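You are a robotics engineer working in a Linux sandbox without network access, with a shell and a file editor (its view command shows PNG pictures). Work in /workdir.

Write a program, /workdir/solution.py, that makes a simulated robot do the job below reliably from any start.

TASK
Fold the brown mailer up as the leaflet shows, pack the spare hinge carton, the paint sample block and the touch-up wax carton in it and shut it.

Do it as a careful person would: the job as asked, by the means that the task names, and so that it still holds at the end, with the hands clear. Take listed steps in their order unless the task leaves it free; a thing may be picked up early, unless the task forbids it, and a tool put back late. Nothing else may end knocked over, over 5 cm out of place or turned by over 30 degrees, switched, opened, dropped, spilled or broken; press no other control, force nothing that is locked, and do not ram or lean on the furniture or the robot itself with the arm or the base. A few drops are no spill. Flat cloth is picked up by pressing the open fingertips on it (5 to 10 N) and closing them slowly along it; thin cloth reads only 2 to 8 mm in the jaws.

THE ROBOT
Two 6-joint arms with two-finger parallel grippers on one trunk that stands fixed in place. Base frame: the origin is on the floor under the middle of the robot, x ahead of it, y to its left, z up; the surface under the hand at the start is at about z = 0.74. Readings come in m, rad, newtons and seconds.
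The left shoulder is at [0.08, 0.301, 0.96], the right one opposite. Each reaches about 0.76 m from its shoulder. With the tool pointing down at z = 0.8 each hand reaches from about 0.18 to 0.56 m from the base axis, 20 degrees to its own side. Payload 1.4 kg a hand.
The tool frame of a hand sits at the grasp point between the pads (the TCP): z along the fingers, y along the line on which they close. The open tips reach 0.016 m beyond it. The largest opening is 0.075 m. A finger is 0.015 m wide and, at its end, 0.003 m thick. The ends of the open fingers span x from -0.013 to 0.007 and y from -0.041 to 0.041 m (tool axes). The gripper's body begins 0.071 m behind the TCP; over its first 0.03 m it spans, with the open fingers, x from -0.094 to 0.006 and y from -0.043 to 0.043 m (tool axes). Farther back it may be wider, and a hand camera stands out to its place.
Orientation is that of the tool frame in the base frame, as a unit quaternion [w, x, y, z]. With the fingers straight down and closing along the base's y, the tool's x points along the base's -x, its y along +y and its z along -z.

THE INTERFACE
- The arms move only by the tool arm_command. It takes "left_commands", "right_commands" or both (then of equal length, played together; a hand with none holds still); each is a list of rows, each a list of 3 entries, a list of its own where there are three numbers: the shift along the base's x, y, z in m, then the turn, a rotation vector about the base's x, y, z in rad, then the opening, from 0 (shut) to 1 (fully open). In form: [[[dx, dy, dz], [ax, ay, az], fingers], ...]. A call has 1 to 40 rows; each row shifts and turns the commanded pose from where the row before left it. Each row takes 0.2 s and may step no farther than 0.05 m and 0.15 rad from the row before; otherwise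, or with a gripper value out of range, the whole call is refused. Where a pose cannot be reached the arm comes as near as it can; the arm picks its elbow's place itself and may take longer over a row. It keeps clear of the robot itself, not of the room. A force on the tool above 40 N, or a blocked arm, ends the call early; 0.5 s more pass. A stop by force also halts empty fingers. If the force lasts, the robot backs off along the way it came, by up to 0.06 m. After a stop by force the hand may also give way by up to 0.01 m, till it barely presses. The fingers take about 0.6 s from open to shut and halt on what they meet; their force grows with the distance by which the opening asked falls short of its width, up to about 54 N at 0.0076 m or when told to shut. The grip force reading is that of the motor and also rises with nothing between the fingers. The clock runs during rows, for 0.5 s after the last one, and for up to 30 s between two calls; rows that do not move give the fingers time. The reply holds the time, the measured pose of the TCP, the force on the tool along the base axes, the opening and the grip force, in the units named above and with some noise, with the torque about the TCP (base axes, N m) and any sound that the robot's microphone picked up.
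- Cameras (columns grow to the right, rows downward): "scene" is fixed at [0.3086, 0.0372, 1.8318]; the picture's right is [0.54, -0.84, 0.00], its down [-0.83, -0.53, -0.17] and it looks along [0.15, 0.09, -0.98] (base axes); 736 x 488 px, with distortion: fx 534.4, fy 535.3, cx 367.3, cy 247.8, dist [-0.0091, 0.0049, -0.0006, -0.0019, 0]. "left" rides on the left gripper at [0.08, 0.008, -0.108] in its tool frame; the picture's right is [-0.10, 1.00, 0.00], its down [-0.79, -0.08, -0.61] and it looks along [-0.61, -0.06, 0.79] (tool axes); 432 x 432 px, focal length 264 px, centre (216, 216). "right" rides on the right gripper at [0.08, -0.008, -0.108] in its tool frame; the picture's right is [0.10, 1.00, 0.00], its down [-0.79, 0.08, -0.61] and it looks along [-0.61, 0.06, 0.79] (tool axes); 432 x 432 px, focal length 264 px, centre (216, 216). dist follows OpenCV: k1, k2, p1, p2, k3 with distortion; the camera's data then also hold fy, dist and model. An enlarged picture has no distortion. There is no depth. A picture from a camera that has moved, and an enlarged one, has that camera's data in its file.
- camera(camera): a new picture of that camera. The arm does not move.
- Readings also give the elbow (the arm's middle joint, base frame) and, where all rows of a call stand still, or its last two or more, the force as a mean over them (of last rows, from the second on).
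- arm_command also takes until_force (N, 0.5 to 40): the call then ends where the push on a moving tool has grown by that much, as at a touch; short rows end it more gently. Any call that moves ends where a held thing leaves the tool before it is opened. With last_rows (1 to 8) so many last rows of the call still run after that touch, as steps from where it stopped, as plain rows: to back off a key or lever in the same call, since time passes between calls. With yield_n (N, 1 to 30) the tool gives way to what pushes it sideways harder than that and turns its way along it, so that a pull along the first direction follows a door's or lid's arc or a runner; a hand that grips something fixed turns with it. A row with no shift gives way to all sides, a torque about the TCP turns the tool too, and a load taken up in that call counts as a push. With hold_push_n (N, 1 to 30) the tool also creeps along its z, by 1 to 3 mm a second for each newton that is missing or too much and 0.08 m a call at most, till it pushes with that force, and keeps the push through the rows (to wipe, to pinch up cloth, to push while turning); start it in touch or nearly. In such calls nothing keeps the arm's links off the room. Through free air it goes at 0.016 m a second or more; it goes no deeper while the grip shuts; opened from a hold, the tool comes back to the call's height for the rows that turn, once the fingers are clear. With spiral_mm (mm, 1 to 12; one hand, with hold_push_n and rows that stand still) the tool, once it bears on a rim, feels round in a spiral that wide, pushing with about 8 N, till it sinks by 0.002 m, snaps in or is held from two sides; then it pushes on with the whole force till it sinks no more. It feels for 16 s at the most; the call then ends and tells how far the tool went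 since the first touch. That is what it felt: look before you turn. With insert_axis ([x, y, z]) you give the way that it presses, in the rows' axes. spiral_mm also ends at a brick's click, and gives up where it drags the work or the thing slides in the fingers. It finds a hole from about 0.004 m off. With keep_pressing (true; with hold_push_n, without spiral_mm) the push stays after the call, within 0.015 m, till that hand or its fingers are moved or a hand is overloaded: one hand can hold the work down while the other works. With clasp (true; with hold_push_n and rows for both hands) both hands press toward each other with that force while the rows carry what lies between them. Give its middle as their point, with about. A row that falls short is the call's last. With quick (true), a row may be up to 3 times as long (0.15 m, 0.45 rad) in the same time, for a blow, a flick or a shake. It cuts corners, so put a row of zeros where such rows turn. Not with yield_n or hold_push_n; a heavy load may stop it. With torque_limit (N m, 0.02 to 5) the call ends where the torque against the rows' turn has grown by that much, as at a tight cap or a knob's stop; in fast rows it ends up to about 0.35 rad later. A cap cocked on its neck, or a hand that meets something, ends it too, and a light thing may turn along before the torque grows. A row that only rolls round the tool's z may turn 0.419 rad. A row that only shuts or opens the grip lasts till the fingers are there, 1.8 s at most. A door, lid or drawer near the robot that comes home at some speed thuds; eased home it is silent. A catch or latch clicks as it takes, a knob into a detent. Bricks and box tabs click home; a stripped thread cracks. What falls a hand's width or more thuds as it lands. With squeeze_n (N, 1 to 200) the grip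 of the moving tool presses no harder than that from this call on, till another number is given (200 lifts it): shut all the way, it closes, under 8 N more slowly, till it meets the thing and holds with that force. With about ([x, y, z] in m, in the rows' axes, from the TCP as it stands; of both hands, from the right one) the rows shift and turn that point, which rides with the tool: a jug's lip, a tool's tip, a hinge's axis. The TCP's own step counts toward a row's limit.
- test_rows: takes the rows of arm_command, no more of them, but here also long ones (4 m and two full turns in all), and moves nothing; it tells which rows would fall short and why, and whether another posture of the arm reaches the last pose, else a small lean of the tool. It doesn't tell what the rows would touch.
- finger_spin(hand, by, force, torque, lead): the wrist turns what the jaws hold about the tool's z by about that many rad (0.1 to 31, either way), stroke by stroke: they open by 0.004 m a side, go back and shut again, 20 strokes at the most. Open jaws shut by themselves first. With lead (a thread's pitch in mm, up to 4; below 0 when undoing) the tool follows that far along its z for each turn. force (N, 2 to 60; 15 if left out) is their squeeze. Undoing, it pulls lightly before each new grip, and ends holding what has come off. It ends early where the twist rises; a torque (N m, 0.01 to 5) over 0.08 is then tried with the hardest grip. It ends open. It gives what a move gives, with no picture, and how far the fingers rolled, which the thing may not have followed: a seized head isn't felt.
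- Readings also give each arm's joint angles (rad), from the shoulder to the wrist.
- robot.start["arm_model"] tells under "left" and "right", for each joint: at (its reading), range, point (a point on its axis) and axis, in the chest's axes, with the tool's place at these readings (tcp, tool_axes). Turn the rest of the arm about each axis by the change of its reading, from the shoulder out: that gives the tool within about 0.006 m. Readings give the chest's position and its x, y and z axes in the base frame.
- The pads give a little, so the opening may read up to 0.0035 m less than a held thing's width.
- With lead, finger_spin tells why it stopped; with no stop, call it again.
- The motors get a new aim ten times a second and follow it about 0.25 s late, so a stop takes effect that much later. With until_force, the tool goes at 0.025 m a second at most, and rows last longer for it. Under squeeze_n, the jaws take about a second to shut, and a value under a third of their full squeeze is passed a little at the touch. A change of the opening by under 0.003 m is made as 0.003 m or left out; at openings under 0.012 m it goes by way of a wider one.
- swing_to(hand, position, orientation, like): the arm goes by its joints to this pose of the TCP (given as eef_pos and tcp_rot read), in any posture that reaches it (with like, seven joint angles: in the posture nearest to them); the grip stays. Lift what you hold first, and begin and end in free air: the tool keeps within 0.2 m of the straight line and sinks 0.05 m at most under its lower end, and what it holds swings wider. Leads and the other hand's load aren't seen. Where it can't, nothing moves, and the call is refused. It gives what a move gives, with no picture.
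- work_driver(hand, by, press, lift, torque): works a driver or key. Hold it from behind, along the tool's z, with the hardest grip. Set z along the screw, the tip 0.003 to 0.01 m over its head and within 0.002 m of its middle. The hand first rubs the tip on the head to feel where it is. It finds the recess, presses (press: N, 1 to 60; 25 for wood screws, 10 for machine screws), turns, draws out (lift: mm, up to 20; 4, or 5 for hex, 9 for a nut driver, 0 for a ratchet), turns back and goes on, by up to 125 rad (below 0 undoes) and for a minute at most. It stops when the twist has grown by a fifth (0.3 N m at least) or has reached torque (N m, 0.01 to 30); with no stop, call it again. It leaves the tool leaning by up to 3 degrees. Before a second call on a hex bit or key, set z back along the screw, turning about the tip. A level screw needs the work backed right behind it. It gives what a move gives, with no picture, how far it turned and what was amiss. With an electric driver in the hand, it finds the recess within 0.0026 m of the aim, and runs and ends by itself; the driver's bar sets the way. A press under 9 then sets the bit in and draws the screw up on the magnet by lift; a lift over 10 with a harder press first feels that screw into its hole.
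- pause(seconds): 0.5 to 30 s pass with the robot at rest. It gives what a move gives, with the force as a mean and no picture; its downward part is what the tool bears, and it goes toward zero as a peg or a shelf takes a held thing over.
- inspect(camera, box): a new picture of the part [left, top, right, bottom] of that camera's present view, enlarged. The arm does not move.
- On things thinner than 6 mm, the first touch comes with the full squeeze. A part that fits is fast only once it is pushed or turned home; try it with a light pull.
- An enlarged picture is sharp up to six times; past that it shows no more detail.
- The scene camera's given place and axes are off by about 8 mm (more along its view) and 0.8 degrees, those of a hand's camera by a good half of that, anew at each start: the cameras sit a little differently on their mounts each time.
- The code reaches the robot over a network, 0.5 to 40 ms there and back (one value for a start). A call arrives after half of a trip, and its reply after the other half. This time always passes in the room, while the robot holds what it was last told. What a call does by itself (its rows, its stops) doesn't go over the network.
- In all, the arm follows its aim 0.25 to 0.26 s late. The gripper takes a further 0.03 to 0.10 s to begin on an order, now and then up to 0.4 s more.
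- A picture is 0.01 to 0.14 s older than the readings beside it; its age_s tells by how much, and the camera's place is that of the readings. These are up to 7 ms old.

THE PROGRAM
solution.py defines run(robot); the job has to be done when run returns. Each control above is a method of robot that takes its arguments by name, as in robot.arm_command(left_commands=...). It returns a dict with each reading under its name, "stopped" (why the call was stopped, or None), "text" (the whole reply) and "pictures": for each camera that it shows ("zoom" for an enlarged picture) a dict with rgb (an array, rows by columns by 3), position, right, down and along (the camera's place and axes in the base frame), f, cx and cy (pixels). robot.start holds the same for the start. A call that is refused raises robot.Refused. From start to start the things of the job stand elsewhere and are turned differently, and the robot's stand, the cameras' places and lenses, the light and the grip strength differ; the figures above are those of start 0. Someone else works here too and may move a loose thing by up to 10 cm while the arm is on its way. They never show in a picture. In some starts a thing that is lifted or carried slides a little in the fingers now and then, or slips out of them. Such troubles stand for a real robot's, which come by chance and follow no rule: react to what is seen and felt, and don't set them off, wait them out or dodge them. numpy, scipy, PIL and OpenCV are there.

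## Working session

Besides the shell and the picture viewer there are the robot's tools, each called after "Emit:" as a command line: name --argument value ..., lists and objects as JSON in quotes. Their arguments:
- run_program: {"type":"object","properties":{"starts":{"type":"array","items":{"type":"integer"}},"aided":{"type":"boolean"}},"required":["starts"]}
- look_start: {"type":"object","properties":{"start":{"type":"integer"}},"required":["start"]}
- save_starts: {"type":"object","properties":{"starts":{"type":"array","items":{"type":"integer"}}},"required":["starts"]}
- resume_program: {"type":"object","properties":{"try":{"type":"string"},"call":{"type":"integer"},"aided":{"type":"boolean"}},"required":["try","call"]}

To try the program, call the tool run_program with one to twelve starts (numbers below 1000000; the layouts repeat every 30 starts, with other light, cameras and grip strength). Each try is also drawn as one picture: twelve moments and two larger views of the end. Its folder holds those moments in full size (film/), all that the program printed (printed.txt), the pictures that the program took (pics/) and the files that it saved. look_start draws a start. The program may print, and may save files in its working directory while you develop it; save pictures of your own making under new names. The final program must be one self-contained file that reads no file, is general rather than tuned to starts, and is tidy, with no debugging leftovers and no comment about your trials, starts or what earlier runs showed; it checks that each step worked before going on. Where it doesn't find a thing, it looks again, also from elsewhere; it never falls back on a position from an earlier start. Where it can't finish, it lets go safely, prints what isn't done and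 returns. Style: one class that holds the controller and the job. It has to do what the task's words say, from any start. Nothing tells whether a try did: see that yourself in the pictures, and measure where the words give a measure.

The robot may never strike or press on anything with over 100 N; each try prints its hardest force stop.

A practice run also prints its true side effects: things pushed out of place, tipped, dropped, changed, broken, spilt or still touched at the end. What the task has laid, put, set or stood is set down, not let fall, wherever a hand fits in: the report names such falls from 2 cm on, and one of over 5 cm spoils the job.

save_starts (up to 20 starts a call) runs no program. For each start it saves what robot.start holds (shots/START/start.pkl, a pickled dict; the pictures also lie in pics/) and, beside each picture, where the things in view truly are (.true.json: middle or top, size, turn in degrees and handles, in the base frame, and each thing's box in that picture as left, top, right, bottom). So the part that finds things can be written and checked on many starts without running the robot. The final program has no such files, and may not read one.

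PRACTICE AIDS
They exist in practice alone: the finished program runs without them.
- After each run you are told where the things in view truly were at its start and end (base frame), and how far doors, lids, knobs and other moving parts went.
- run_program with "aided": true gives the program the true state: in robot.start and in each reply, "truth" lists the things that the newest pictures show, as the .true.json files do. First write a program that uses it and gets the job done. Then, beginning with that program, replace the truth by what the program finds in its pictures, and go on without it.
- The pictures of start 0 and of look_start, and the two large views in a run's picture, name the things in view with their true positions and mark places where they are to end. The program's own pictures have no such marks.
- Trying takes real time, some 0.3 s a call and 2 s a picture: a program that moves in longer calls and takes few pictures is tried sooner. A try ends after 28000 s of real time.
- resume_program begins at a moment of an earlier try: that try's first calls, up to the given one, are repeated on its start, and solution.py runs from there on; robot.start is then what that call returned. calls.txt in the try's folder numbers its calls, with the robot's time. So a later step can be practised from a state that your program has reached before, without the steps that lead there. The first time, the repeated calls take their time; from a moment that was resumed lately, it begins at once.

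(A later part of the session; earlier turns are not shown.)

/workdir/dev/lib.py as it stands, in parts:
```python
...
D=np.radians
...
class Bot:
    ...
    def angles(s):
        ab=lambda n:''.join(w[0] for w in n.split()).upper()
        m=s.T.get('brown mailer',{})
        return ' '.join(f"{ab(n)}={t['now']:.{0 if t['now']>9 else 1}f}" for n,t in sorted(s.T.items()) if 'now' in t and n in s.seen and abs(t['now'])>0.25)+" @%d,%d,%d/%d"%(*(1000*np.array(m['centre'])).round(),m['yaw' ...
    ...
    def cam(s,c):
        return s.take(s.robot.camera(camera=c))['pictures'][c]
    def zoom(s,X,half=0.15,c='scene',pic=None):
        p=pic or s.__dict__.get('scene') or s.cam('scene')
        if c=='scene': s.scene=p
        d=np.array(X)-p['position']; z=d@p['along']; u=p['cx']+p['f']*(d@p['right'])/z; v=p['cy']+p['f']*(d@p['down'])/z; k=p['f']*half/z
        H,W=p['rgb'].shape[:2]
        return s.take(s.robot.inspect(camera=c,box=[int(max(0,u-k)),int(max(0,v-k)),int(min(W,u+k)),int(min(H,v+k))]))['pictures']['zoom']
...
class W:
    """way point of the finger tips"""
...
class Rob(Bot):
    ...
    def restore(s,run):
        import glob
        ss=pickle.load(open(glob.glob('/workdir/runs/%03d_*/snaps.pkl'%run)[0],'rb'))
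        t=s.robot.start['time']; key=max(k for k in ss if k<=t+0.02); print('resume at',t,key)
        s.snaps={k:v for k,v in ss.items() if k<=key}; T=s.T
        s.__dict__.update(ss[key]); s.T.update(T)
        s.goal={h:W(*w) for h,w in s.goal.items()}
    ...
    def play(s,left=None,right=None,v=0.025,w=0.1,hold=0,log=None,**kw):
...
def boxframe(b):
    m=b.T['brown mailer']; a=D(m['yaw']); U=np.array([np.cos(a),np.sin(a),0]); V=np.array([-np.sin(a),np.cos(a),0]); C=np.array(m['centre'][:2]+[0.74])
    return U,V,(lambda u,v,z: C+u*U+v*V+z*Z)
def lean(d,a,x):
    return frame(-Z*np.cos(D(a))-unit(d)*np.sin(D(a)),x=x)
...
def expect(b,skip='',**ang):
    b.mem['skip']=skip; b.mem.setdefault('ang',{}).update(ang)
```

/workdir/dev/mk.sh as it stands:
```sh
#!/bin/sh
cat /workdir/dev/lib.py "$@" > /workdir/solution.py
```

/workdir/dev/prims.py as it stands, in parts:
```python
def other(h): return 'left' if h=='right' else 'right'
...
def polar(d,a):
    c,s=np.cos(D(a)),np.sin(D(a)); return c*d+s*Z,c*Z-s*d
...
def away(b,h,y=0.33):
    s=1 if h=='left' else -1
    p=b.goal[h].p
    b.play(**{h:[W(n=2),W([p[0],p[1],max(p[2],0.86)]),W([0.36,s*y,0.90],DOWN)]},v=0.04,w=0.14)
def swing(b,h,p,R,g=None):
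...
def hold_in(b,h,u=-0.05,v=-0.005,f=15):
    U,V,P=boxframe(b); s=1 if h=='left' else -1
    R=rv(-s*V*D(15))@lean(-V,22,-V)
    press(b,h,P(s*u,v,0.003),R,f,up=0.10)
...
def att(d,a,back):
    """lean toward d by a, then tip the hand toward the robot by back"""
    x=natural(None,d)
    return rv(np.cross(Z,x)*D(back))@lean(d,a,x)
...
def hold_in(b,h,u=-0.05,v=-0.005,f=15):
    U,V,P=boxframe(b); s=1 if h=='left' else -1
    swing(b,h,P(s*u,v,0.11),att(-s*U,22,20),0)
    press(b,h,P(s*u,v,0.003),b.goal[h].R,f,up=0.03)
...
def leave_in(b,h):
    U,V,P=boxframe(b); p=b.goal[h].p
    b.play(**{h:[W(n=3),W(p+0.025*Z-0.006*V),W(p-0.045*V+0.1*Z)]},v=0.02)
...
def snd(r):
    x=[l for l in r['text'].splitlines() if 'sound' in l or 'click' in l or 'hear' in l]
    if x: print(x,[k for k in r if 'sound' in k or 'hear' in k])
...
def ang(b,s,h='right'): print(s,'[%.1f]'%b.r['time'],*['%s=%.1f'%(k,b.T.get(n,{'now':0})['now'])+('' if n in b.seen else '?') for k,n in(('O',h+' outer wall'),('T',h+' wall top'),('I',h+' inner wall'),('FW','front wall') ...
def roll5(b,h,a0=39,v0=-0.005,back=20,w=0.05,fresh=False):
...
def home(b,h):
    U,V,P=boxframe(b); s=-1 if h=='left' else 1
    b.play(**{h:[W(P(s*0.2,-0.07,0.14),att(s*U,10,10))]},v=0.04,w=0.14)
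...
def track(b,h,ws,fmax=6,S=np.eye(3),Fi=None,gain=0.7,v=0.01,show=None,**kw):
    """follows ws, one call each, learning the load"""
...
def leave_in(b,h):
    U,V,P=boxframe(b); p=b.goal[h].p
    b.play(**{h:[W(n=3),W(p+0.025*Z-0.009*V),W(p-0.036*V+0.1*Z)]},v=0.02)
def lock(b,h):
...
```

Emit:
resume_program --try "089_start16" --call 206 --aided true

```text
start 16: the program ran to its end; ended at 470 s after 21 calls; force stops 1, the hardest at 45 N; side effects: spares is still touched; spares left inner is still touched; picture: runs/090_start16/film.png
truly, at the start (base frame, m): brown mailer middle [0.429, -0.071, 0.741], turned 0.0 degrees; spare hinge carton middle [0.408, 0.501, 0.75], turned -63.0 degrees; brown mailer inside top [0.429, -0.067, 0.743], turned 0.0 degrees; paint sample block middle [0.252, 0.528, 0.748], turned -93.0 degrees; touch-up wax carton middle [0.399, -0.301, 0.749], turned 15.0 degrees; brown mailer left wall top middle [0.257, -0.071, 0.741], turned to 0.0 degrees (shut 90.0, open 0.0); brown mailer left outer wall middle [0.293, -0.071, 0.741], turned to 0.0 degrees (shut 90.0, open 0.0); brown mailer left inner wall middle [0.222, -0.071, 0.741], turned to 0.0 degrees (shut 90.0, open 0.0); brown mailer left back ear middle [0.301, 0.021, 0.741], turned to 0.0 degrees (shut 90.0, open 0.0); brown mailer left front ear middle [0.302, -0.164, 0.741], turned to -0.0 degrees (shut 90.0, open 0.0); brown mailer back wall middle [0.429, 0.023, 0.741], turned to -0.0 degrees (shut 90.0, open 0.0); brown mailer left lid wing middle [0.312, 0.116, 0.741], turned to 0.0 degrees (shut 90.0, open 0.0); brown mailer front wall middle [0.429, -0.165, 0.741], turned to 0.0 degrees (shut 90.0, open 0.0); brown mailer lid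 middle [0.429, 0.115, 0.741], turned to -0.0 degrees (shut 90.0, open 0.0); brown mailer right outer wall middle [0.565, -0.071, 0.741], turned to 0.0 degrees (shut 90.0, open 0.0); brown mailer right back ear middle [0.556, 0.022, 0.741], turned to 0.0 degrees (shut 90.0, open 0.0)
truly, at the end (base frame, m): brown mailer middle [0.408, -0.004, 0.741], turned -94.0 degrees; spare hinge carton middle [0.408, 0.501, 0.75], turned -63.0 degrees; paint sample block middle [0.252, 0.528, 0.748], turned -93.0 degrees; brown mailer left wall top middle [0.415, 0.101, 0.806], turned to 97.3 degrees (shut 90.0, open 0.0); brown mailer left inner wall middle [0.413, 0.066, 0.804], turned to 0.5 degrees (shut 90.0, open 0.0); brown mailer left outer wall middle [0.416, 0.102, 0.774], turned to 84.9 degrees (shut 90.0, open 0.0); brown mailer left back ear middle [0.45, 0.093, 0.774], turned to 89.1 degrees (shut 90.0, open 0.0); brown mailer right inner wall middle [0.401, -0.1, 0.774], turned to 86.2 degrees (shut 90.0, open 0.0); brown mailer front wall middle [0.347, 0.0, 0.774], turned to 91.1 degrees (shut 90.0, open 0.0); brown mailer left front ear middle [0.382, 0.097, 0.772], turned to 90.5 degrees (shut 90.0, open 0.0); brown mailer right front ear middle [0.368, -0.102, 0.772], turned to 89.6 degrees (shut 90.0, open 0.0); brown mailer right outer wall middle [0.401, -0.108, 0.774], turned to 89.6 degrees (shut 90.0, open 0.0); brown mailer right wall top middle [0.401, -0.104, 0.806], turned to 93.2 degrees (shut 90.0, open 0.0); brown mailer left lid wing middle [0.484, 0.107, 0.867], turned to 0.2 degrees (shut 90.0, open 0.0); brown mailer right back ear middle [0.436, -0.107, 0.774], turned to 89.5 degrees (shut 90.0, open 0.0); brown mailer back wall middle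 [0.471, -0.009, 0.774], turned to 88.0 degrees (shut 90.0, open 0.0)
truly, parts that move: brown mailer left wall top turns from 90 (shut) to 0 (open) degrees: 0 at the start, 0 to 97.3 on the way, 97.3 at the end; brown mailer left outer wall turns from 90 (shut) to 0 (open) degrees: 0 at the start, 0 to 90.4 on the way, 84.9 at the end; brown mailer left inner wall turns from 90 (shut) to 0 (open) degrees: 0 at the start, 0 to 13.6 on the way, 0.5 at the end; brown mailer left back ear turns from 90 (shut) to 0 (open) degrees: 0 at the start, 0 to 90 on the way, 89.1 at the end; brown mailer left front ear turns from 90 (shut) to 0 (open) degrees: -0 at the start, -0 to 90.5 on the way, 90.5 at the end; brown mailer back wall turns from 90 (shut) to 0 (open) degrees: -0 at the start, -0 to 88.3 on the way, 88 at the end; brown mailer left lid wing turns from 90 (shut) to 0 (open) degrees: 0 at the start, 0 to 0.2 on the way, 0.2 at the end; brown mailer front wall turns from 90 (shut) to 0 (open) degrees: 0 at the start, 0 to 91.2 on the way, 91.1 at the end
resume at 417.0 417.0
pinch[433.2] r: e[-1 -2 -3] F[0 0 3] w2.6 BW=88 FW=88 LBE=80 LFE=90 L=-2.5 RBE=90 RFE=90 RIW=86 RLW=-0.4 ROW=90 RWT=93 @399,-1,742/-93
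up[435.2] r: e[-2 -4 -4] F[-1  0 -3] w2.6 BW=88 FW=88 LBE=80 LFE=90 L=-2.5 RBE=90 RFE=90 RIW=86 RLW=-0.4 ROW=90 RWT=93 @408,-1,770/-93 t1
under[440.1] l: e[-5 -1 -7] F[ 3  3 -2] BW=88 FW=88 LBE=80 LFE=90 RBE=90 RFE=90 RIW=86 ROW=90 RWT=93 @409,-1,771/-93 t1
down[442.2] r: e[ 1 -5  2] F[-4 -4  5] w3.2 BW=88 FW=91 LBE=80 LFE=90 LIW=2.3 LOW=3.5 LWT=2.6 RBE=90 RFE=90 RIW=86 RLW=-0.4 ROW=90 RWT=93 @407,-2,746/-94 t4
open[444.6] r: e[ 0  1 -2] F[ 0 -1 -2] FW=91 LBE=80 LFE=90 LIW=2.3 LOW=3.4 LWT=2.6 L=-2.4 RBE=90 RFE=90 RIW=86 RLW=-0.4 ROW=90 RWT=93 @407,-3,744/-94 t1
hold[452.6] r: e[-4  4  4] F[-3 -1 22] BW=88 FW=91 LBE=80 LFE=90 LIW=2.6 LOW=5.8 LWT=3.0 L=-2.4 RBE=90 RFE=90 RIW=86 ROW=90 RWT=93 @408,-4,741/-94
wall60 [455.9] O=55.9 T=8.7 I=7.9 FW=91.2 BW=87.7 FE=89.8 BE=85.8 t 0 [ 4  2 -1] w50.3 [-3 -5  5]
wall90 [458.0] O=83.3 T=7.5 I=6.7 FW=91.2 BW=87.9 FE=89.8 BE=88.9 t 0 [ 4  2 -1] w50.3 [-5 -4 -2]
over [460.6] O=90.4 T=44.8 I=13.6 FW=91.2 BW=88.0 FE=90.0 BE=90.0 t 0 [2 2 6] w50.3 [-7 -2  2]
down [463.5] O=90.4 T=74.3 I=11.1 FW=91.2 BW=88.0 FE=90.1 BE=90.0 t 0 [-4  7 13] w39.1 [ 9 -6 17]
down2 [465.7] O=90.4 T=80.4 I=10.7 FW=91.2 BW=88.0 FE=90.1 BE=90.0 t 0 [-7  6 22] w36.4 [ 9 -5 32]
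pinch [469.3] O=90.4 T=93.0 I=4.4 FW=91.2 BW=88.0 FE=90.3 BE=90.0 t 0 [-7  3 26] w10.5 [10 -3 44]
NOTE {'stops so far': '1, the hardest at 45 N', 'stopped in row 1 (left hand)': 'the force on the tool passed its limit at 45 N (the readings are from after the stop); the commanded pose is now the measured one'}
STOP stopped in row 1 (left hand): the force on the tool passed its limit at 45 N (the readings are from after the stop); the commanded pose is now the measured one
halted
```

```bash
cd /workdir; tail -22 runs/090_start16/calls.txt | head -12
cat > dev/k5.py <<'E'
def main(robot):
    b=Rob(robot); b.restore(90); U,V,P=boxframe(b); L,R='left','right'; b.mem['at']={}
    p=b.goal[R].p
    b.play(right=[W(p-0.031*Z)],v=0.015,hold=1,log='down')
    b.play(right=[W(g=0.5,n=4),W(p+0.04*Z)],v=0.015,log='open')
    hold_in(b,R,f=18)
    roll5(b,L,a0=6,fresh=True)
    lock(b,L)
    home(b,L); leave_in(b,R); away(b,R); away(b,L); b.cam('scene'); b.zoom(P(0,0,0.03),0.25); print(b.angles())
E
sh dev/mk.sh dev/prims.py dev/k5.py
```

```text
206 417.0 s arm_command
207 419.2 s arm_command
208 421.5 s arm_command
209 424.2 s arm_command
210 427.5 s arm_command
211 433.2 s arm_command
212 435.2 s arm_command
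213 437.3 s arm_command
214 440.1 s arm_command
215 442.2 s arm_command
216 444.6 s arm_command
217 448.5 s arm_command
```

Emit:
resume_program --try "090_start16" --call 214 --aided true

```text
start 16: the program ran to its end; ended at 496 s after 28 calls; force stops 0; side effects: none; picture: runs/091_start16/film.png
truly, at the start (base frame, m): brown mailer middle [0.429, -0.071, 0.741], turned 0.0 degrees; spare hinge carton middle [0.408, 0.501, 0.75], turned -63.0 degrees; brown mailer inside top [0.429, -0.067, 0.743], turned 0.0 degrees; paint sample block middle [0.252, 0.528, 0.748], turned -93.0 degrees; touch-up wax carton middle [0.399, -0.301, 0.749], turned 15.0 degrees; brown mailer left wall top middle [0.257, -0.071, 0.741], turned to 0.0 degrees (shut 90.0, open 0.0); brown mailer left outer wall middle [0.293, -0.071, 0.741], turned to 0.0 degrees (shut 90.0, open 0.0); brown mailer left inner wall middle [0.222, -0.071, 0.741], turned to 0.0 degrees (shut 90.0, open 0.0); brown mailer left back ear middle [0.301, 0.021, 0.741], turned to 0.0 degrees (shut 90.0, open 0.0); brown mailer left front ear middle [0.302, -0.164, 0.741], turned to -0.0 degrees (shut 90.0, open 0.0); brown mailer back wall middle [0.429, 0.023, 0.741], turned to -0.0 degrees (shut 90.0, open 0.0); brown mailer left lid wing middle [0.312, 0.116, 0.741], turned to 0.0 degrees (shut 90.0, open 0.0); brown mailer front wall middle [0.429, -0.165, 0.741], turned to 0.0 degrees (shut 90.0, open 0.0); brown mailer lid middle [0.429, 0.115, 0.741], turned to -0.0 degrees (shut 90.0, open 0.0); brown mailer right outer wall middle [0.565, -0.071, 0.741], turned to 0.0 degrees (shut 90.0, open 0.0); brown mailer right back ear middle [0.556, 0.022, 0.741], turned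 to 0.0 degrees (shut 90.0, open 0.0)
truly, at the end (base frame, m): brown mailer middle [0.409, -0.003, 0.741], turned -93.0 degrees; spare hinge carton middle [0.408, 0.501, 0.75], turned -63.0 degrees; brown mailer inside top [0.413, -0.003, 0.743], turned -93.0 degrees; paint sample block middle [0.252, 0.528, 0.748], turned -93.0 degrees; touch-up wax carton middle [0.325, -0.439, 0.749], turned 10.0 degrees; brown mailer left inner wall middle [0.417, 0.128, 0.829], turned to 1.5 degrees (shut 90.0, open 0.0); brown mailer left wall top middle [0.417, 0.14, 0.795], turned to 57.0 degrees (shut 90.0, open 0.0); brown mailer right lid wing middle [0.472, -0.123, 0.867], turned to -0.4 degrees (shut 90.0, open 0.0); brown mailer right wall top middle [0.404, -0.103, 0.806], turned to 93.2 degrees (shut 90.0, open 0.0); brown mailer left lid wing middle [0.484, 0.109, 0.867], turned to 0.2 degrees (shut 90.0, open 0.0); brown mailer left outer wall middle [0.416, 0.121, 0.767], turned to 50.9 degrees (shut 90.0, open 0.0); brown mailer right outer wall middle [0.404, -0.107, 0.774], turned to 89.6 degrees (shut 90.0, open 0.0); brown mailer right front ear middle [0.369, -0.101, 0.774], turned to 89.5 degrees (shut 90.0, open 0.0); brown mailer left front ear middle [0.38, 0.099, 0.774], turned to 89.2 degrees (shut 90.0, open 0.0); brown mailer right inner wall middle [0.404, -0.099, 0.774], turned to 86.2 degrees (shut 90.0, open 0.0); brown mailer right back ear middle [0.439, -0.105, 0.774], turned to 89.5 degrees (shut 90.0, open 0.0)
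truly, parts that move: brown mailer left wall top turns from 90 (shut) to 0 (open) degrees: 0 at the start, 0 to 98.4 on the way, 57 at the end; brown mailer left outer wall turns from 90 (shut) to 0 (open) degrees: 0 at the start, 0 to 90.4 on the way, 50.9 at the end; brown mailer left inner wall turns from 90 (shut) to 0 (open) degrees: 0 at the start, 0 to 13.6 on the way, 1.5 at the end; brown mailer left back ear turns from 90 (shut) to 0 (open) degrees: 0 at the start, 0 to 91.8 on the way, 85.3 at the end; brown mailer left front ear turns from 90 (shut) to 0 (open) degrees: -0 at the start, -0 to 93.5 on the way, 89.2 at the end; brown mailer back wall turns from 90 (shut) to 0 (open) degrees: -0 at the start, -0 to 88.1 on the way, 88 at the end; brown mailer left lid wing turns from 90 (shut) to 0 (open) degrees: 0 at the start, 0 to 0.2 on the way, 0.2 at the end; brown mailer front wall turns from 90 (shut) to 0 (open) degrees: 0 at the start, 0 to 88.2 on the way, 88.2 at the end
resume at 440.1 440.1
down[441.4] r: e[-3 -4  0] F[0 0 1] w2.6 BW=88 FW=88 LBE=80 LFE=90 LIW=2.4 LOW=5.5 LWT=2.7 RFE=90 RIW=86 RLW=-0.4 ROW=90 RWT=93 @409,-2,745/-93 t1
open[443.9] r: e[2 0 0] F[-1 -1 -2] FW=88 LBE=80 LFE=90 LIW=2.4 LOW=4.7 LWT=2.8 L=-2.5 RFE=90 RIW=86 RLW=-0.4 ROW=90 RWT=93 @409,-2,743/-93 t1
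hold[451.5] r: e[-4  4  4] F[-3 -2 22] BW=88 FW=88 LBE=80 LFE=90 LIW=2.6 LOW=6.1 LWT=3.0 L=-2.5 RFE=90 RIW=86 ROW=90 RWT=93 @409,-3,741/-93
wall60 [454.7] O=56.1 T=8.6 I=7.7 FW=88.0 BW=87.7 FE=89.8 BE=85.8 t 0 [ 3  2 -1] w50.3 [-3 -6  6]
wall90 [456.8] O=83.5 T=7.5 I=6.7 FW=88.0 BW=87.7 FE=89.8 BE=88.9 t 0 [ 4  1 -1] w50.3 [-4 -4 -2]
over [459.4] O=90.4 T=45.2 I=13.6 FW=88.0 BW=87.7 FE=90.0 BE=90.0 t 0 [2 2 5] w50.3 [-8 -3  2]
down [462.3] O=90.4 T=74.5 I=11.1 FW=88.0 BW=87.7 FE=90.1 BE=90.0 t 0 [-4  7 13] w39.1 [ 8 -5 17]
down2 [464.4] O=90.4 T=80.3 I=10.8 FW=88.0 BW=87.8 FE=90.1 BE=90.0 t 0 [-6  6 23] w36.4 [ 8 -5 32]
pinch [468.1] O=90.4 T=92.2 I=4.8 FW=88.0 BW=87.8 FE=90.2 BE=90.0 t 0 [-6  3 26] w11.2 [10 -4 44]
hard [470.6] O=88.5 T=98.3 I=1.5 FW=88.1 BW=87.8 FE=91.0 BE=90.2 t 0 [-6  3 24] w0.0 [13 -4 45]
soft [474.0] O=89.0 T=98.1 I=1.5 FW=88.1 BW=87.9 FE=93.5 BE=91.8 t 0 [-6  4 31] w0.0 [11 -4 40]
free [477.4] O=69.6 T=71.1 I=3.4 FW=88.2 BW=87.9 FE=89.2 BE=87.5 t 0 [1 0 0] w38.1 [ 8 -3  2]
tip8 [483.1] O=65.6 T=98.4 I=7.9 FW=88.2 BW=87.9 FE=89.2 BE=87.1 t 0 [1 0 8] w0.0 [-6  1 -5]
tip20 [484.9] O=65.7 T=94.5 I=13.0 FW=88.2 BW=88.0 FE=89.2 BE=87.1 t 0 [ 0 -2 19] w0.0 [-7  2 -8]
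off [486.8] O=66.8 T=67.0 I=2.9 FW=88.2 BW=88.0 FE=89.2 BE=87.2 t 0 [ 0  0 -2] w0.0 [ 2 -1  2]
LFE=89 LIW=1.5 LOW=51 LWT=57 RBE=90 RFE=90 RIW=86 RLW=-0.4 ROW=90 RWT=93 @409,-3,741/-93
```

```bash
cd /workdir; tail -29 runs/091_start16/calls.txt | head -12
cat >> dev/prims.py <<'E'
def roll6(b,h,v0=-0.005,back=20):
    U,V,P=boxframe(b); s=-1 if h=='left' else 1; d=s*U; I=np.interp
    T=P(s*0.1015,v0,0.067)
    def Q(H,a,rad,la,bk,T,w):
        r,t=polar(d,a); R=att(d,la,bk); y=R[:,1]*np.sign(R[:,1]@d)
        return W(H+rad*r-0.004*t+y*w/2,R,w/0.075,F=T*t)
    def G(uo,z,w,la,F=(0,0,0)):
        R=att(d,la,back); y=R[:,1]*np.sign(R[:,1]@d)
        return W(P(s*uo,v0,z)-y*w/2,R,w/0.075,F=F)
    b.play(**{h:[Q(T,a,0.044,45-(a-90)/5,10+(a-90)*(back-10)/70,2+(a-90)/30,I(a,[90,140],[0.05,0.07])) for a in range(100,161,10)]},v=0.008,hold=2); ang(b,'over',h)
    b.play(**{h:[G(0.12,0.045,0.066,26,-3*d-3*Z),G(0.112,0.045,0.054,15,-3*d-4*Z),G(0.105,0.045,0.042,5,-2*d-5*Z)]},v=0.005,w=0.06,hold=2); ang(b,'down',h)
    snd(b.play(**{h:[G(0.105,0.035,0.037,0,-2*d-6*Z)]},v=0.003,hold=2)); ang(b,'down2',h)
E
cat > dev/k5.py <<'E'
def main(robot):
    b=Rob(robot); b.restore(91); U,V,P=boxframe(b); L,R='left','right'; b.mem['at']={}
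    roll6(b,L)
    lock(b,L)
    home(b,L); leave_in(b,R); away(b,R); away(b,L); b.cam('scene'); b.zoom(P(0,0,0.03),0.25); print(b.angles())
E
sh dev/mk.sh dev/prims.py dev/k5.py
```

```text
214 440.1 s arm_command
215 441.4 s arm_command
216 443.9 s arm_command
217 447.5 s arm_command
218 448.9 s arm_command
219 450.0 s arm_command
220 451.5 s arm_command
221 454.7 s arm_command
222 456.8 s arm_command
223 459.4 s arm_command
224 462.3 s arm_command
225 464.4 s arm_command
```

Emit:
resume_program --try "091_start16" --call 222 --aided true

```text
start 16: the program ran to its end; ended at 495 s after 20 calls; force stops 0; side effects: none; picture: runs/092_start16/film.png
truly, at the start (base frame, m): brown mailer middle [0.429, -0.071, 0.741], turned 0.0 degrees; spare hinge carton middle [0.408, 0.501, 0.75], turned -63.0 degrees; brown mailer inside top [0.429, -0.067, 0.743], turned 0.0 degrees; paint sample block middle [0.252, 0.528, 0.748], turned -93.0 degrees; touch-up wax carton middle [0.399, -0.301, 0.749], turned 15.0 degrees; brown mailer left wall top middle [0.257, -0.071, 0.741], turned to 0.0 degrees (shut 90.0, open 0.0); brown mailer left outer wall middle [0.293, -0.071, 0.741], turned to 0.0 degrees (shut 90.0, open 0.0); brown mailer left inner wall middle [0.222, -0.071, 0.741], turned to 0.0 degrees (shut 90.0, open 0.0); brown mailer left back ear middle [0.301, 0.021, 0.741], turned to 0.0 degrees (shut 90.0, open 0.0); brown mailer left front ear middle [0.302, -0.164, 0.741], turned to -0.0 degrees (shut 90.0, open 0.0); brown mailer back wall middle [0.429, 0.023, 0.741], turned to -0.0 degrees (shut 90.0, open 0.0); brown mailer left lid wing middle [0.312, 0.116, 0.741], turned to 0.0 degrees (shut 90.0, open 0.0);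 brown mailer front wall middle [0.429, -0.165, 0.741], turned to 0.0 degrees (shut 90.0, open 0.0); brown mailer lid middle [0.429, 0.115, 0.741], turned to -0.0 degrees (shut 90.0, open 0.0); brown mailer right outer wall middle [0.565, -0.071, 0.741], turned to 0.0 degrees (shut 90.0, open 0.0); brown mailer right back ear middle [0.556, 0.022, 0.741], turned to 0.0 degrees (shut 90.0, open 0.0)
truly, at the end (base frame, m): brown mailer middle [0.409, -0.003, 0.741], turned -93.0 degrees; spare hinge carton middle [0.408, 0.501, 0.75], turned -63.0 degrees; brown mailer inside top [0.413, -0.003, 0.743], turned -93.0 degrees; paint sample block middle [0.252, 0.528, 0.748], turned -93.0 degrees; touch-up wax carton middle [0.325, -0.439, 0.749], turned 10.0 degrees; brown mailer left wall top middle [0.417, 0.14, 0.795], turned to 56.6 degrees (shut 90.0, open 0.0); brown mailer right lid wing middle [0.472, -0.123, 0.867], turned to -0.4 degrees (shut 90.0, open 0.0); brown mailer left inner wall middle [0.415, 0.11, 0.811], turned to 49.5 degrees (shut 90.0, open 0.0); brown mailer left lid wing middle [0.484, 0.109, 0.867], turned to 0.2 degrees (shut 90.0, open 0.0); brown mailer right wall top middle [0.404, -0.103, 0.806], turned to 93.2 degrees (shut 90.0, open 0.0); brown mailer left outer wall middle [0.416, 0.121, 0.767], turned to 50.8 degrees (shut 90.0, open 0.0); brown mailer right outer wall middle [0.404, -0.106, 0.774], turned to 89.6 degrees (shut 90.0, open 0.0); brown mailer right front ear middle [0.369, -0.101, 0.774], turned to 89.5 degrees (shut 90.0, open 0.0); brown mailer left front ear middle [0.38, 0.099, 0.774], turned to 89.3 degrees (shut 90.0, open 0.0); brown mailer right inner wall middle [0.404, -0.099, 0.774], turned to 86.2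 degrees (shut 90.0, open 0.0); brown mailer right back ear middle [0.439, -0.105, 0.774], turned to 89.5 degrees (shut 90.0, open 0.0)
truly, parts that move: brown mailer left wall top turns from 90 (shut) to 0 (open) degrees: 0 at the start, 0 to 99.8 on the way, 56.6 at the end; brown mailer left outer wall turns from 90 (shut) to 0 (open) degrees: 0 at the start, 0 to 90.4 on the way, 50.8 at the end; brown mailer left inner wall turns from 90 (shut) to 0 (open) degrees: 0 at the start, 0 to 83.4 on the way, 49.5 at the end; brown mailer left back ear turns from 90 (shut) to 0 (open) degrees: 0 at the start, 0 to 90 on the way, 85.2 at the end; brown mailer left front ear turns from 90 (shut) to 0 (open) degrees: -0 at the start, -0 to 90 on the way, 89.3 at the end; brown mailer back wall turns from 90 (shut) to 0 (open) degrees: -0 at the start, -0 to 88.1 on the way, 87.9 at the end; brown mailer left lid wing turns from 90 (shut) to 0 (open) degrees: 0 at the start, 0 to 0.2 on the way, 0.2 at the end; brown mailer front wall turns from 90 (shut) to 0 (open) degrees: 0 at the start, 0 to 88.1 on the way, 88.1 at the end
resume at 456.8 456.8
over [459.1] O=90.4 T=49.6 I=13.5 FW=88.0 BW=87.7 FE=90.0 BE=90.0 t 0 [3 0 1] w70.4 [-10  -4  -2]
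down [462.3] O=90.4 T=99.8 I=20.0 FW=88.0 BW=87.7 FE=90.0 BE=90.0 t 0 [-3  4  5] w41.8 [-4 -2 -2]
down2 [464.0] O=90.4 T=99.6 I=42.4 FW=88.0 BW=87.8 FE=90.0 BE=90.0 t 0 [-2  4  4] w37.1 [-6 -2 -5]
pinch [467.2] O=89.1 T=95.9 I=66.2 FW=88.1 BW=87.8 FE=89.5 BE=89.5 t 0 [ 1 -2  8] w21.6 [-4 -5  4]
hard [469.7] O=89.0 T=84.3 I=82.6 FW=88.1 BW=87.8 FE=89.5 BE=89.5 t 0 [0 0 7] w18.0 [-4 -3  4]
soft [473.1] O=89.0 T=83.6 I=83.4 FW=88.1 BW=87.8 FE=89.5 BE=89.5 t 0 [ 0  0 12] w18.5 [-5 -3  2]
free [476.2] O=50.9 T=56.6 I=49.5 FW=88.1 BW=87.8 FE=88.9 BE=89.5? t 0 [ 0  1 -2] w37.9 [ 6 -2  2]
tip8 [482.0] O=50.7 T=63.3 I=55.1 FW=88.1 BW=87.8 FE=88.9 BE=85.6 t 0 [0 0 8] w0.0 [-6  1 -4]
tip20 [483.7] O=51.7 T=54.7 I=64.3 FW=88.1 BW=87.9 FE=89.3 BE=87.3 t 0 [ 1 -1 19] w0.0 [-8  2 -7]
off [485.7] O=50.9 T=56.6 I=49.5 FW=88.1 BW=87.9 FE=89.3 BE=87.3? t 0 [-1  0 -2] w0.0 [ 3 -1  4]
LFE=89 LIW=50 LOW=51 LWT=57 RBE=90 RFE=90 RIW=86 RLW=-0.4 ROW=90 RWT=93 @409,-3,741/-93
```

```bash
cd /workdir; tail -21 runs/092_start16/calls.txt | head -6
cat >> dev/prims.py <<'E'
def lock(b,h):
    U,V,P=boxframe(b); s=-1 if h=='left' else 1; d=s*U
    def G(z,w,la,F=(0,0,0),back=20,v0=-0.005,n=None,g=None):
        R=att(d,la,back); y=R[:,1]*np.sign(R[:,1]@d)
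        return W(P(s*(0.105+(0.066-z)*np.tan(D(-la))),v0,z)-y*w/2,R,w/0.075 if g is None else g,F=F,n=n)
    leave_in(b,other(h)); away(b,other(h))
    b.play(**{h:[G(0.025,0.038,-8,-3*Z,n=5),G(0.018,0.036,-14,-2*Z,n=5)]},hold=1,squeeze_n=200); ang(b,'lean',h)
    b.play(**{h:[G(0.018,0.028,-12,n=3),G(0.018,0.02,-8,n=3),G(0.018,0.014,-4,n=3),G(0.018,0.01,0,n=4,g=0)]},hold=3); ang(b,'hard',h)
    b.play(**{h:[W(g=0,F=-8*Z,n=4)]},hold=10,squeeze_n=5); ang(b,'soft',h)
    b.play(**{h:[W(n=3),W(g=0.5,n=4),W(P(s*0.1,-0.03,0.1))]},v=0.02,squeeze_n=200); ang(b,'free',h)
    U,V,P=boxframe(b)
    Rr=att(d,55,22); o=0.018*Rr[:,2]+0.008*Z
    b.play(**{h:W(P(s*0.097,-0.012,0.09)+o,Rr,0)})
    track(b,h,[W(P(s*0.097,-0.012,0.08)+o,Rr),W(P(s*0.097,-0.012,0.074)+o,Rr)],S=[U,V])
    b.mem['at']={h:-0.018}
    for f in(8,20):
        snd(b.play(**{h:[W(P(s*0.097,-0.012,0.068)+o,F=-f*Z,n=4)]},hold=2)); ang(b,'tip%d'%f,h)
    b.play(**{h:[W(n=4),W(P(s*0.097,-0.012,0.1)+o)]},v=0.015); ang(b,'off',h); b.mem['at']={}
E
cat > dev/k5.py <<'E'
def main(robot):
    b=Rob(robot); b.restore(92); U,V,P=boxframe(b); L,R='left','right'; b.mem['at']={}
    lock(b,L)
    home(b,L); away(b,L); b.cam('scene'); b.zoom(P(0,0,0.03),0.25); print(b.angles())
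E
sh dev/mk.sh dev/prims.py dev/k5.py; python3 dev/dry.py 16 464.0 | cut -c1-200
```

```text
222 456.8 s arm_command
223 459.1 s arm_command
224 462.3 s arm_command
225 464.0 s arm_command
226 467.2 s arm_command
227 469.7 s arm_command
19
lines;
IK~ leave_in:696 l.r/=30@9 of 9
IK~ away:239 l.r/=26@3 of 11
IK~ lock:731 l.tip/LFE=5@1 l.tip/LBE=6@1 l.tip/LOW=2@1 l.tip/LIW=0@1 l.fing/LFE=3@6 l.fing/LOW=0@6 l.fing/LWT=0@6 l.fing/LIW=0@4 l.plate/LBE=5@1 l.plate/LOW=2@1 l.plate/LWT=2@6 l.plate/LIW=0@6 l.wrist
IK~ lock:732 l.fing/LFE=0@10 l.fing/LOW=0@1 l.fing/LWT=0@1 l.fing/LIW=0@1 l.plate/LBE=0@10 l.plate/LOW=0@7 l.plate/LWT=0@10 l.plate/LIW=0@1 l.wrist/L=6@1 l.wrist/TF=4@1 l.tip/LFE=0@10 l.tip/LBE=2@10 l
IK~ lock:733 l.tip/LFE=0@1 l.tip/LBE=2@1 l.tip/LOW=0@1 l.fing/LFE=0@1 l.fing/LOW=1@1 l.fing/LWT=0@1 l.fing/LIW=0@1 l.plate/LBE=0@1 l.plate/LOW=1@1 l.plate/LWT=0@1 l.plate/LIW=0@1 of 4
IK~ lock:734 l.tip/LFE=0@1 l.tip/LBE=2@1 l.tip/LOW=0@1 l.fing/LFE=0@1 l.fing/LOW=1@1 l.fing/LWT=0@1 l.fing/LIW=0@1 l.plate/LBE=0@1 l.plate/LOW=1@1 l.plate/LWT=0@1 l.plate/LIW=0@1 l.tip/LIW=0@8 of 12
IK~ track:666 l.tip/LWT=5@1 l.tip/LIW=5@1 l.fing/LOW=6@1 l.fing/LWT=5@1 l.fing/LIW=5@1 of 1
IK~ lock:741 l.tip/LWT=2@4 l.tip/LIW=1@4 l.fing/LOW=0@4 l.fing/LWT=0@4 l.fing/LIW=0@4 l.plate/LWT=7@4 l.plate/LIW=7@4 of 4
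IK~ lock:741 l.tip/LWT=2@1 l.tip/LIW=1@1 l.fing/LOW=0@1 l.fing/LWT=0@1 l.fing/LIW=0@1 l.plate/LWT=7@1 l.plate/LIW=7@1 of 4
IK~ lock:742 l.tip/LWT=2@1 l.tip/LIW=1@1 l.fing/LOW=0@1 l.fing/LWT=0@1 l.fing/LIW=0@1 l.plate/LWT=7@1 l.plate/LIW=7@1 of 7
| last: ['off [490.8] ', ' @409,-3,741']
```

Emit:
resume_program --try "092_start16" --call 225 --aided true

```text
start 16: the program ran to its end; ended at 500 s after 20 calls; force stops 0; side effects: none; picture: runs/093_start16/film.png
truly, at the start (base frame, m): brown mailer middle [0.429, -0.071, 0.741], turned 0.0 degrees; spare hinge carton middle [0.408, 0.501, 0.75], turned -63.0 degrees; brown mailer inside top [0.429, -0.067, 0.743], turned 0.0 degrees; paint sample block middle [0.252, 0.528, 0.748], turned -93.0 degrees; touch-up wax carton middle [0.399, -0.301, 0.749], turned 15.0 degrees; brown mailer left wall top middle [0.257, -0.071, 0.741], turned to 0.0 degrees (shut 90.0, open 0.0); brown mailer left outer wall middle [0.293, -0.071, 0.741], turned to 0.0 degrees (shut 90.0, open 0.0); brown mailer left inner wall middle [0.222, -0.071, 0.741], turned to 0.0 degrees (shut 90.0, open 0.0); brown mailer left back ear middle [0.301, 0.021, 0.741], turned to 0.0 degrees (shut 90.0, open 0.0); brown mailer left front ear middle [0.302, -0.164, 0.741], turned to -0.0 degrees (shut 90.0, open 0.0); brown mailer back wall middle [0.429, 0.023, 0.741], turned to -0.0 degrees (shut 90.0, open 0.0); brown mailer left lid wing middle [0.312, 0.116, 0.741], turned to 0.0 degrees (shut 90.0, open 0.0); brown mailer front wall middle [0.429, -0.165, 0.741], turned to 0.0 degrees (shut 90.0, open 0.0); brown mailer lid middle [0.429, 0.115, 0.741], turned to -0.0 degrees (shut 90.0, open 0.0);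 brown mailer right outer wall middle [0.565, -0.071, 0.741], turned to 0.0 degrees (shut 90.0, open 0.0); brown mailer right back ear middle [0.556, 0.022, 0.741], turned to 0.0 degrees (shut 90.0, open 0.0)
truly, at the end (base frame, m): brown mailer middle [0.404, -0.001, 0.741], turned -87.0 degrees; spare hinge carton middle [0.408, 0.501, 0.75], turned -63.0 degrees; brown mailer inside top [0.408, -0.001, 0.743], turned -87.0 degrees; paint sample block middle [0.252, 0.528, 0.748], turned -93.0 degrees; touch-up wax carton middle [0.325, -0.439, 0.749], turned 10.0 degrees; brown mailer left wall top middle [0.397, 0.142, 0.796], turned to 55.3 degrees (shut 90.0, open 0.0); brown mailer left lid wing middle [0.466, 0.119, 0.867], turned to -0.1 degrees (shut 90.0, open 0.0); brown mailer left inner wall middle [0.399, 0.109, 0.805], turned to 63.0 degrees (shut 90.0, open 0.0); brown mailer right lid wing middle [0.478, -0.113, 0.867], turned to -0.4 degrees (shut 90.0, open 0.0); brown mailer left outer wall middle [0.398, 0.123, 0.767], turned to 51.4 degrees (shut 90.0, open 0.0); brown mailer right wall top middle [0.409, -0.101, 0.806], turned to 93.2 degrees (shut 90.0, open 0.0); brown mailer right front ear middle [0.374, -0.103, 0.774], turned to 89.5 degrees (shut 90.0, open 0.0); brown mailer left front ear middle [0.364, 0.098, 0.774], turned to 88.0 degrees (shut 90.0, open 0.0); brown mailer right outer wall middle [0.41, -0.104, 0.774], turned to 89.6 degrees (shut 90.0, open 0.0); brown mailer left back ear middle [0.434, 0.103, 0.774], turned to 85.5 degrees (shut 90.0, open 0.0); brown mailer right inner wall middle [0.409, -0.097, 0.774], turned to 86.2 degrees (shut 90.0, open 0.0)
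truly, parts that move: brown mailer left wall top turns from 90 (shut) to 0 (open) degrees: 0 at the start, 0 to 99.8 on the way, 55.3 at the end; brown mailer left outer wall turns from 90 (shut) to 0 (open) degrees: 0 at the start, 0 to 90.4 on the way, 51.4 at the end; brown mailer left inner wall turns from 90 (shut) to 0 (open) degrees: 0 at the start, 0 to 113.6 on the way, 63 at the end; brown mailer left back ear turns from 90 (shut) to 0 (open) degrees: 0 at the start, 0 to 90 on the way, 85.5 at the end; brown mailer left front ear turns from 90 (shut) to 0 (open) degrees: -0 at the start, -0 to 90.1 on the way, 88 at the end; brown mailer back wall turns from 90 (shut) to 0 (open) degrees: -0 at the start, -0 to 88.1 on the way, 88.1 at the end; brown mailer left lid wing turns from 90 (shut) to 0 (open) degrees: 0 at the start, -0.1 to 0.2 on the way, -0.1 at the end; brown mailer front wall turns from 90 (shut) to 0 (open) degrees: 0 at the start, 0 to 88.1 on the way, 88.1 at the end
resume at 464.0 464.0
(held-stop at 11 of 11 )
lean [473.7] O=90.4 T=96.5 I=63.6 FW=88.1 BW=87.8 FE=90.0 BE=90.0 t 0 [-3  3  3] w35.7 [-2 -8  2]
(held-stop at 2 of 16 )
(held-stop at 8 of 16 )
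hard [480.3] O=90.1 T=66.4 I=113.6 FW=88.1 BW=87.9 FE=89.7 BE=89.7 t 2 [ 3 -2  0] w8.3 [-1  4 -2]
soft [483.6] O=90.1 T=67.6 I=112.4 FW=88.1 BW=87.9 FE=89.7 BE=89.7 t 2 [ 2 -2  4] w9.2 [-2  4 -4]
free [486.8] O=71.1 T=54.6 I=61.6 FW=88.1 BW=88.0 FE=88.0 BE=87.7 t 9 [ 0  1 -2] w37.4 [ 2  1 -1]
tip8 [492.6] O=51.6 T=55.9 I=62.8 FW=88.1 BW=88.0 FE=88.0 BE=85.5 t 0 [1 0 9] w0.0 [-5  3 -6]
tip20 [494.4] O=51.6 T=55.5 I=63.3 FW=88.1 BW=88.1 FE=88.0 BE=85.6 t 0 [ 0 -1 20] w0.0 [-7  3 -9]
off [496.3] O=51.4 T=55.3 I=63.0 FW=88.1 BW=88.1 FE=88.0 BE=85.5 t 0 [-2 -1 -3] w0.0 [3 1 1]
LBE=86 LFE=88 LIW=63 LOW=51 LWT=55 RFE=90 RIW=86 RLW=-0.4 ROW=90 RWT=93 @404,-1,741/-87
```

```bash
cd /workdir; tail -21 runs/093_start16/calls.txt | head -12
cat >> dev/prims.py <<'E'
def drop(b,h):
    U,V,P=boxframe(b); s=-1 if h=='left' else 1; d=s*U
    snd(b.play(**{h:[W(g=0,F=-8*Z,n=4)]},hold=2,squeeze_n=5)); ang(b,'soft',h)
    snd(b.play(**{h:[W(g=0,F=-14*Z,n=4)]},hold=2,squeeze_n=5)); ang(b,'soft',h)
    snd(b.play(**{h:[W(g=0,F=-22*Z,n=4)]},hold=2,squeeze_n=5)); ang(b,'soft',h)
    b.play(**{h:[W(g=0.4,F=-8*Z,n=3),W(n=3),W(P(s*0.1,-0.03,0.1))]},v=0.02,squeeze_n=200); ang(b,'free',h)
def flank(b,h):
    U,V,P=boxframe(b); s=-1 if h=='left' else 1; d=s*U
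    Rr=att(d,55,22); o=0.018*Rr[:,2]+0.008*Z
    b.play(**{h:W(P(s*0.097,-0.012,0.09)+o,Rr,0)})
    track(b,h,[W(P(s*0.097,-0.012,0.08)+o,Rr),W(P(s*0.097,-0.012,0.074)+o,Rr)],S=[U,V])
    b.mem['at']={h:-0.018}
    for f in(8,20):
        snd(b.play(**{h:[W(P(s*0.097,-0.012,0.068)+o,F=-f*Z,n=4)]},hold=2)); ang(b,'tip%d'%f,h)
    b.play(**{h:[W(n=4),W(P(s*0.097,-0.012,0.1)+o)]},v=0.015); ang(b,'off',h); b.mem['at']={}
E
cat > dev/k5.py <<'E'
def main(robot):
    b=Rob(robot); b.restore(93); U,V,P=boxframe(b); L,R='left','right'; b.mem['at']={}
    drop(b,L); flank(b,L)
    home(b,L); away(b,L); b.cam('scene'); b.zoom(P(0,0,0.03),0.25); print(b.angles())
E
sh dev/mk.sh dev/prims.py dev/k5.py
```

```text
225 464.0 s arm_command
226 466.4 s arm_command
227 469.1 s arm_command
228 472.4 s arm_command
229 473.7 s arm_command
230 474.9 s arm_command
231 477.6 s arm_command
232 480.3 s arm_command
233 483.6 s arm_command
234 486.8 s arm_command
235 489.3 s arm_command
236 490.1 s arm_command
```

Emit:
resume_program --try "093_start16" --call 232 --aided true

```text
start 16: the program ran to its end; ended at 502 s after 15 calls; force stops 0; side effects: none; picture: runs/094_start16/film.png
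truly, at the start (base frame, m): brown mailer middle [0.429, -0.071, 0.741], turned 0.0 degrees; spare hinge carton middle [0.408, 0.501, 0.75], turned -63.0 degrees; brown mailer inside top [0.429, -0.067, 0.743], turned 0.0 degrees; paint sample block middle [0.252, 0.528, 0.748], turned -93.0 degrees; touch-up wax carton middle [0.399, -0.301, 0.749], turned 15.0 degrees; brown mailer left wall top middle [0.257, -0.071, 0.741], turned to 0.0 degrees (shut 90.0, open 0.0); brown mailer left outer wall middle [0.293, -0.071, 0.741], turned to 0.0 degrees (shut 90.0, open 0.0); brown mailer left inner wall middle [0.222, -0.071, 0.741], turned to 0.0 degrees (shut 90.0, open 0.0); brown mailer left back ear middle [0.301, 0.021, 0.741], turned to 0.0 degrees (shut 90.0, open 0.0); brown mailer left front ear middle [0.302, -0.164, 0.741], turned to -0.0 degrees (shut 90.0, open 0.0); brown mailer back wall middle [0.429, 0.023, 0.741], turned to -0.0 degrees (shut 90.0, open 0.0); brown mailer left lid wing middle [0.312, 0.116, 0.741], turned to 0.0 degrees (shut 90.0, open 0.0); brown mailer front wall middle [0.429, -0.165, 0.741], turned to 0.0 degrees (shut 90.0, open 0.0); brown mailer lid middle [0.429, 0.115, 0.741], turned to -0.0 degrees (shut 90.0, open 0.0); brown mailer right outer wall middle [0.565, -0.071, 0.741], turned to 0.0 degrees (shut 90.0, open 0.0); brown mailer right back ear middle [0.556, 0.022, 0.741], turned to 0.0 degrees (shut 90.0, open 0.0)
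truly, at the end (base frame, m): brown mailer middle [0.412, 0.002, 0.741], turned -90.0 degrees; spare hinge carton middle [0.408, 0.501, 0.75], turned -63.0 degrees; brown mailer inside top [0.416, 0.002, 0.743], turned -90.0 degrees; paint sample block middle [0.252, 0.528, 0.748], turned -93.0 degrees; touch-up wax carton middle [0.325, -0.439, 0.749], turned 10.0 degrees; brown mailer left lid wing middle [0.478, 0.118, 0.867], turned to 0.2 degrees (shut 90.0, open 0.0); brown mailer right lid wing middle [0.477, -0.115, 0.867], turned to -0.4 degrees (shut 90.0, open 0.0); brown mailer left wall top middle [0.413, 0.102, 0.806], turned to 93.6 degrees (shut 90.0, open 0.0); brown mailer right wall top middle [0.412, -0.098, 0.806], turned to 93.2 degrees (shut 90.0, open 0.0); brown mailer left front ear middle [0.378, 0.102, 0.773], turned to 89.5 degrees (shut 90.0, open 0.0); brown mailer left outer wall middle [0.413, 0.105, 0.774], turned to 89.6 degrees (shut 90.0, open 0.0); brown mailer right outer wall middle [0.412, -0.102, 0.774], turned to 89.6 degrees (shut 90.0, open 0.0); brown mailer left inner wall middle [0.413, 0.098, 0.774], turned to 85.8 degrees (shut 90.0, open 0.0); brown mailer right inner wall middle [0.412, -0.095, 0.774], turned to 86.2 degrees (shut 90.0, open 0.0); brown mailer right back ear middle [0.446, -0.098, 0.773], turned to 89.5 degrees (shut 90.0, open 0.0); brown mailer lid middle [0.477, 0.002, 0.866], turned to -2.0 degrees (shut 90.0, open 0.0)
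truly, parts that move: brown mailer left wall top turns from 90 (shut) to 0 (open) degrees: 0 at the start, 0 to 99.8 on the way, 93.6 at the end; brown mailer left outer wall turns from 90 (shut) to 0 (open) degrees: 0 at the start, 0 to 90.4 on the way, 89.6 at the end; brown mailer left inner wall turns from 90 (shut) to 0 (open) degrees: 0 at the start, 0 to 113.6 on the way, 85.8 at the end; brown mailer left back ear turns from 90 (shut) to 0 (open) degrees: 0 at the start, 0 to 90 on the way, 89.5 at the end; brown mailer left front ear turns from 90 (shut) to 0 (open) degrees: -0 at the start, -0 to 90.1 on the way, 89.5 at the end; brown mailer back wall turns from 90 (shut) to 0 (open) degrees: -0 at the start, -0 to 89.2 on the way, 89.2 at the end; brown mailer left lid wing turns from 90 (shut) to 0 (open) degrees: 0 at the start, 0 to 0.2 on the way, 0.2 at the end; brown mailer front wall turns from 90 (shut) to 0 (open) degrees: 0 at the start, 0 to 89.3 on the way, 89.3 at the end
resume at 480.3 480.3
soft [482.0] O=90.1 T=67.2 I=112.8 FW=88.1 BW=87.9 FE=89.7 BE=89.7 t 2 [ 2 -1  4] w9.2 [-2  4 -4]
soft [483.8] O=89.8 T=73.9 I=106.3 FW=88.1 BW=87.9 FE=89.6 BE=89.6 t 2 [ 2 -1  6] w9.2 [-3  4 -5]
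NOTE {'heard': 'click, click'}
['heard: click, click'] ['heard']
soft [485.5] O=89.7 T=80.3 I=100.0 FW=88.6 BW=88.6 FE=89.6 BE=89.6 t 2 [ 3 -2  9] w9.4 [-11   7 -15]
free [488.3] O=89.6 T=80.6 I=98.7 FW=88.9 BW=88.9 FE=89.5 BE=89.5 t 0 [ 0  1 -1] w30.3 [4 0 2]
tip8 [494.0] O=89.9 T=80.6 I=98.7 FW=89.2 BW=89.1 FE=89.6 BE=89.6 t 0 [0 0 8] w0.0 [-8  3 -8]
tip20 [495.8] O=89.9 T=94.6 I=85.8 FW=89.2 BW=89.2 FE=89.6 BE=89.6 t 0 [ 1 -1 19] w0.0 [-10   3 -12]
off [497.7] O=89.6 T=93.6 I=85.8 FW=89.3 BW=89.2 FE=89.5 BE=89.5 t 0 [-1  0 -2] w0.0 [4 0 1]
LBE=90 LFE=90 LIW=86 LOW=90 LWT=94 RFE=90 RIW=86 RLW=-0.4 ROW=90 RWT=93 @412,2,741/-90
```

```bash
cd /workdir; tail -2 runs/094_start16/calls.txt
cat >> dev/prims.py <<'E'
def pack(b,h,name,u,back=23,off=0.012):
    t=b.T[name]; a=D(t['yaw']); x=np.array([np.cos(a),np.sin(a),0]); base=np.array([0.08,0.3 if h=='left' else -0.3,0])
    c=np.array(t['centre'][:2]+[0.746]); w=t['size'][1]
    if x@(base-c)<0: x=-x
    R=lean(x,back,x); c=c+off*x
    swing(b,h,c+0.10*Z,R,1)
    track(b,h,[W(c+0.03*Z)],v=0.02)
    b.play(**{h:[W(c),W(g=0,n=6)]},v=0.01,squeeze_n=8,hold=3,log='grip')
    b.play(**{h:[W(c+0.10*Z)]},v=0.02,log='up')
    U,V,P=boxframe(b); R=lean(-V,back,-V); p=P(u,-off,0.009)
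    swing(b,h,p+0.09*Z,R)
    Fi=track(b,h,[W(p+0.07*Z),W(p+0.015*Z)],v=0.02); b.cam(h)
    b.play(**{h:[W(p,F=Fi-Z),W(g=(w+0.008)/0.075,F=Fi-Z,n=4)]},v=0.008,hold=1,log='put')
    b.play(**{h:[W(p+0.03*Z),W(p+0.10*Z-0.01*V)]},v=0.02); b.cam(h); print(b.T[name]['centre'],b.T[name]['yaw'])
def spread(b,h):
    U,V,P=boxframe(b); R=lean(-V,23,-V); p=P(0,-0.003,0.009)
    swing(b,h,p+0.09*Z,R,0)
    Fi=track(b,h,[W(p+0.03*Z)],v=0.02)
    b.play(**{h:[W(p,F=Fi)]+[W(g=g,F=Fi,n=1) for g in np.linspace(0.1,0.66,8)]+[W(g=0.5,F=Fi,n=2),W(p+0.10*Z-0.01*V)]},v=0.015,log='spread'); b.cam(h)
E
cat > dev/k6.py <<'E'
def main(robot):
    b=Rob(robot); b.restore(94); U,V,P=boxframe(b); L,R='left','right'; b.mem['at']={}; expect(b,''); b.mem['ang']={}
    print(b.T['spare hinge carton'])
    pack(b,L,'spare hinge carton',0.042)
    pack(b,L,'paint sample block',-0.041)
    spread(b,L); away(b,L)
    pack(b,R,'touch-up wax carton',0); away(b,R)
    b.cam('scene'); b.zoom(P(0,0,0.03),0.25); print(b.angles())
E
sh dev/mk.sh dev/prims.py dev/k6.py;  python3 dev/dry.py 16 502 | cut -c1-200
```

```text
246 501.7 s camera
247 501.7 s inspect
25
lines;
IK~ swing:248 l.fing/LLW=0@10 l.tip/LLW=0@10 l.plate/LLW=0@11 l.body/L=0@10 l.body/TF=0@10 l.body/LLW=4@10 l.tip/L=4@11 l.fing/L=0@11 l.fing/TF=3@12 l.plate/L=0@12 l.motor/TF=0@11 l.plate/TF=0@13 of 1
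IK~ put l.fing/RWT=5@3 l.fing/RIW=5@3 of 6
IK~ swing:248 l.plate/TF=0@3 l.body/TF=0@3 l.plate/L=0@4 l.tip/L=2@6 l.fing/L=0@6 l.fing/TF=0@6 l.tip/LLW=0@6 l.fing/LLW=0@7 l.plate/LLW=0@6 of 20
IK~ swing:248 l.body/TF=4@14 of 16
IK~ put l.fing/LWT=5@3 l.fing/LIW=5@3 of 6
IKtight None right -1 0.181
IKtight grip right -1 0.181
IKtight up right -1 0.181
IK~ swing:248 r.plate/L=5@11 r.plate/TF=0@11 r.body/TF=0@11 of 14
| last: ['[0.325, -0.4', ' @412,2,741/']
```

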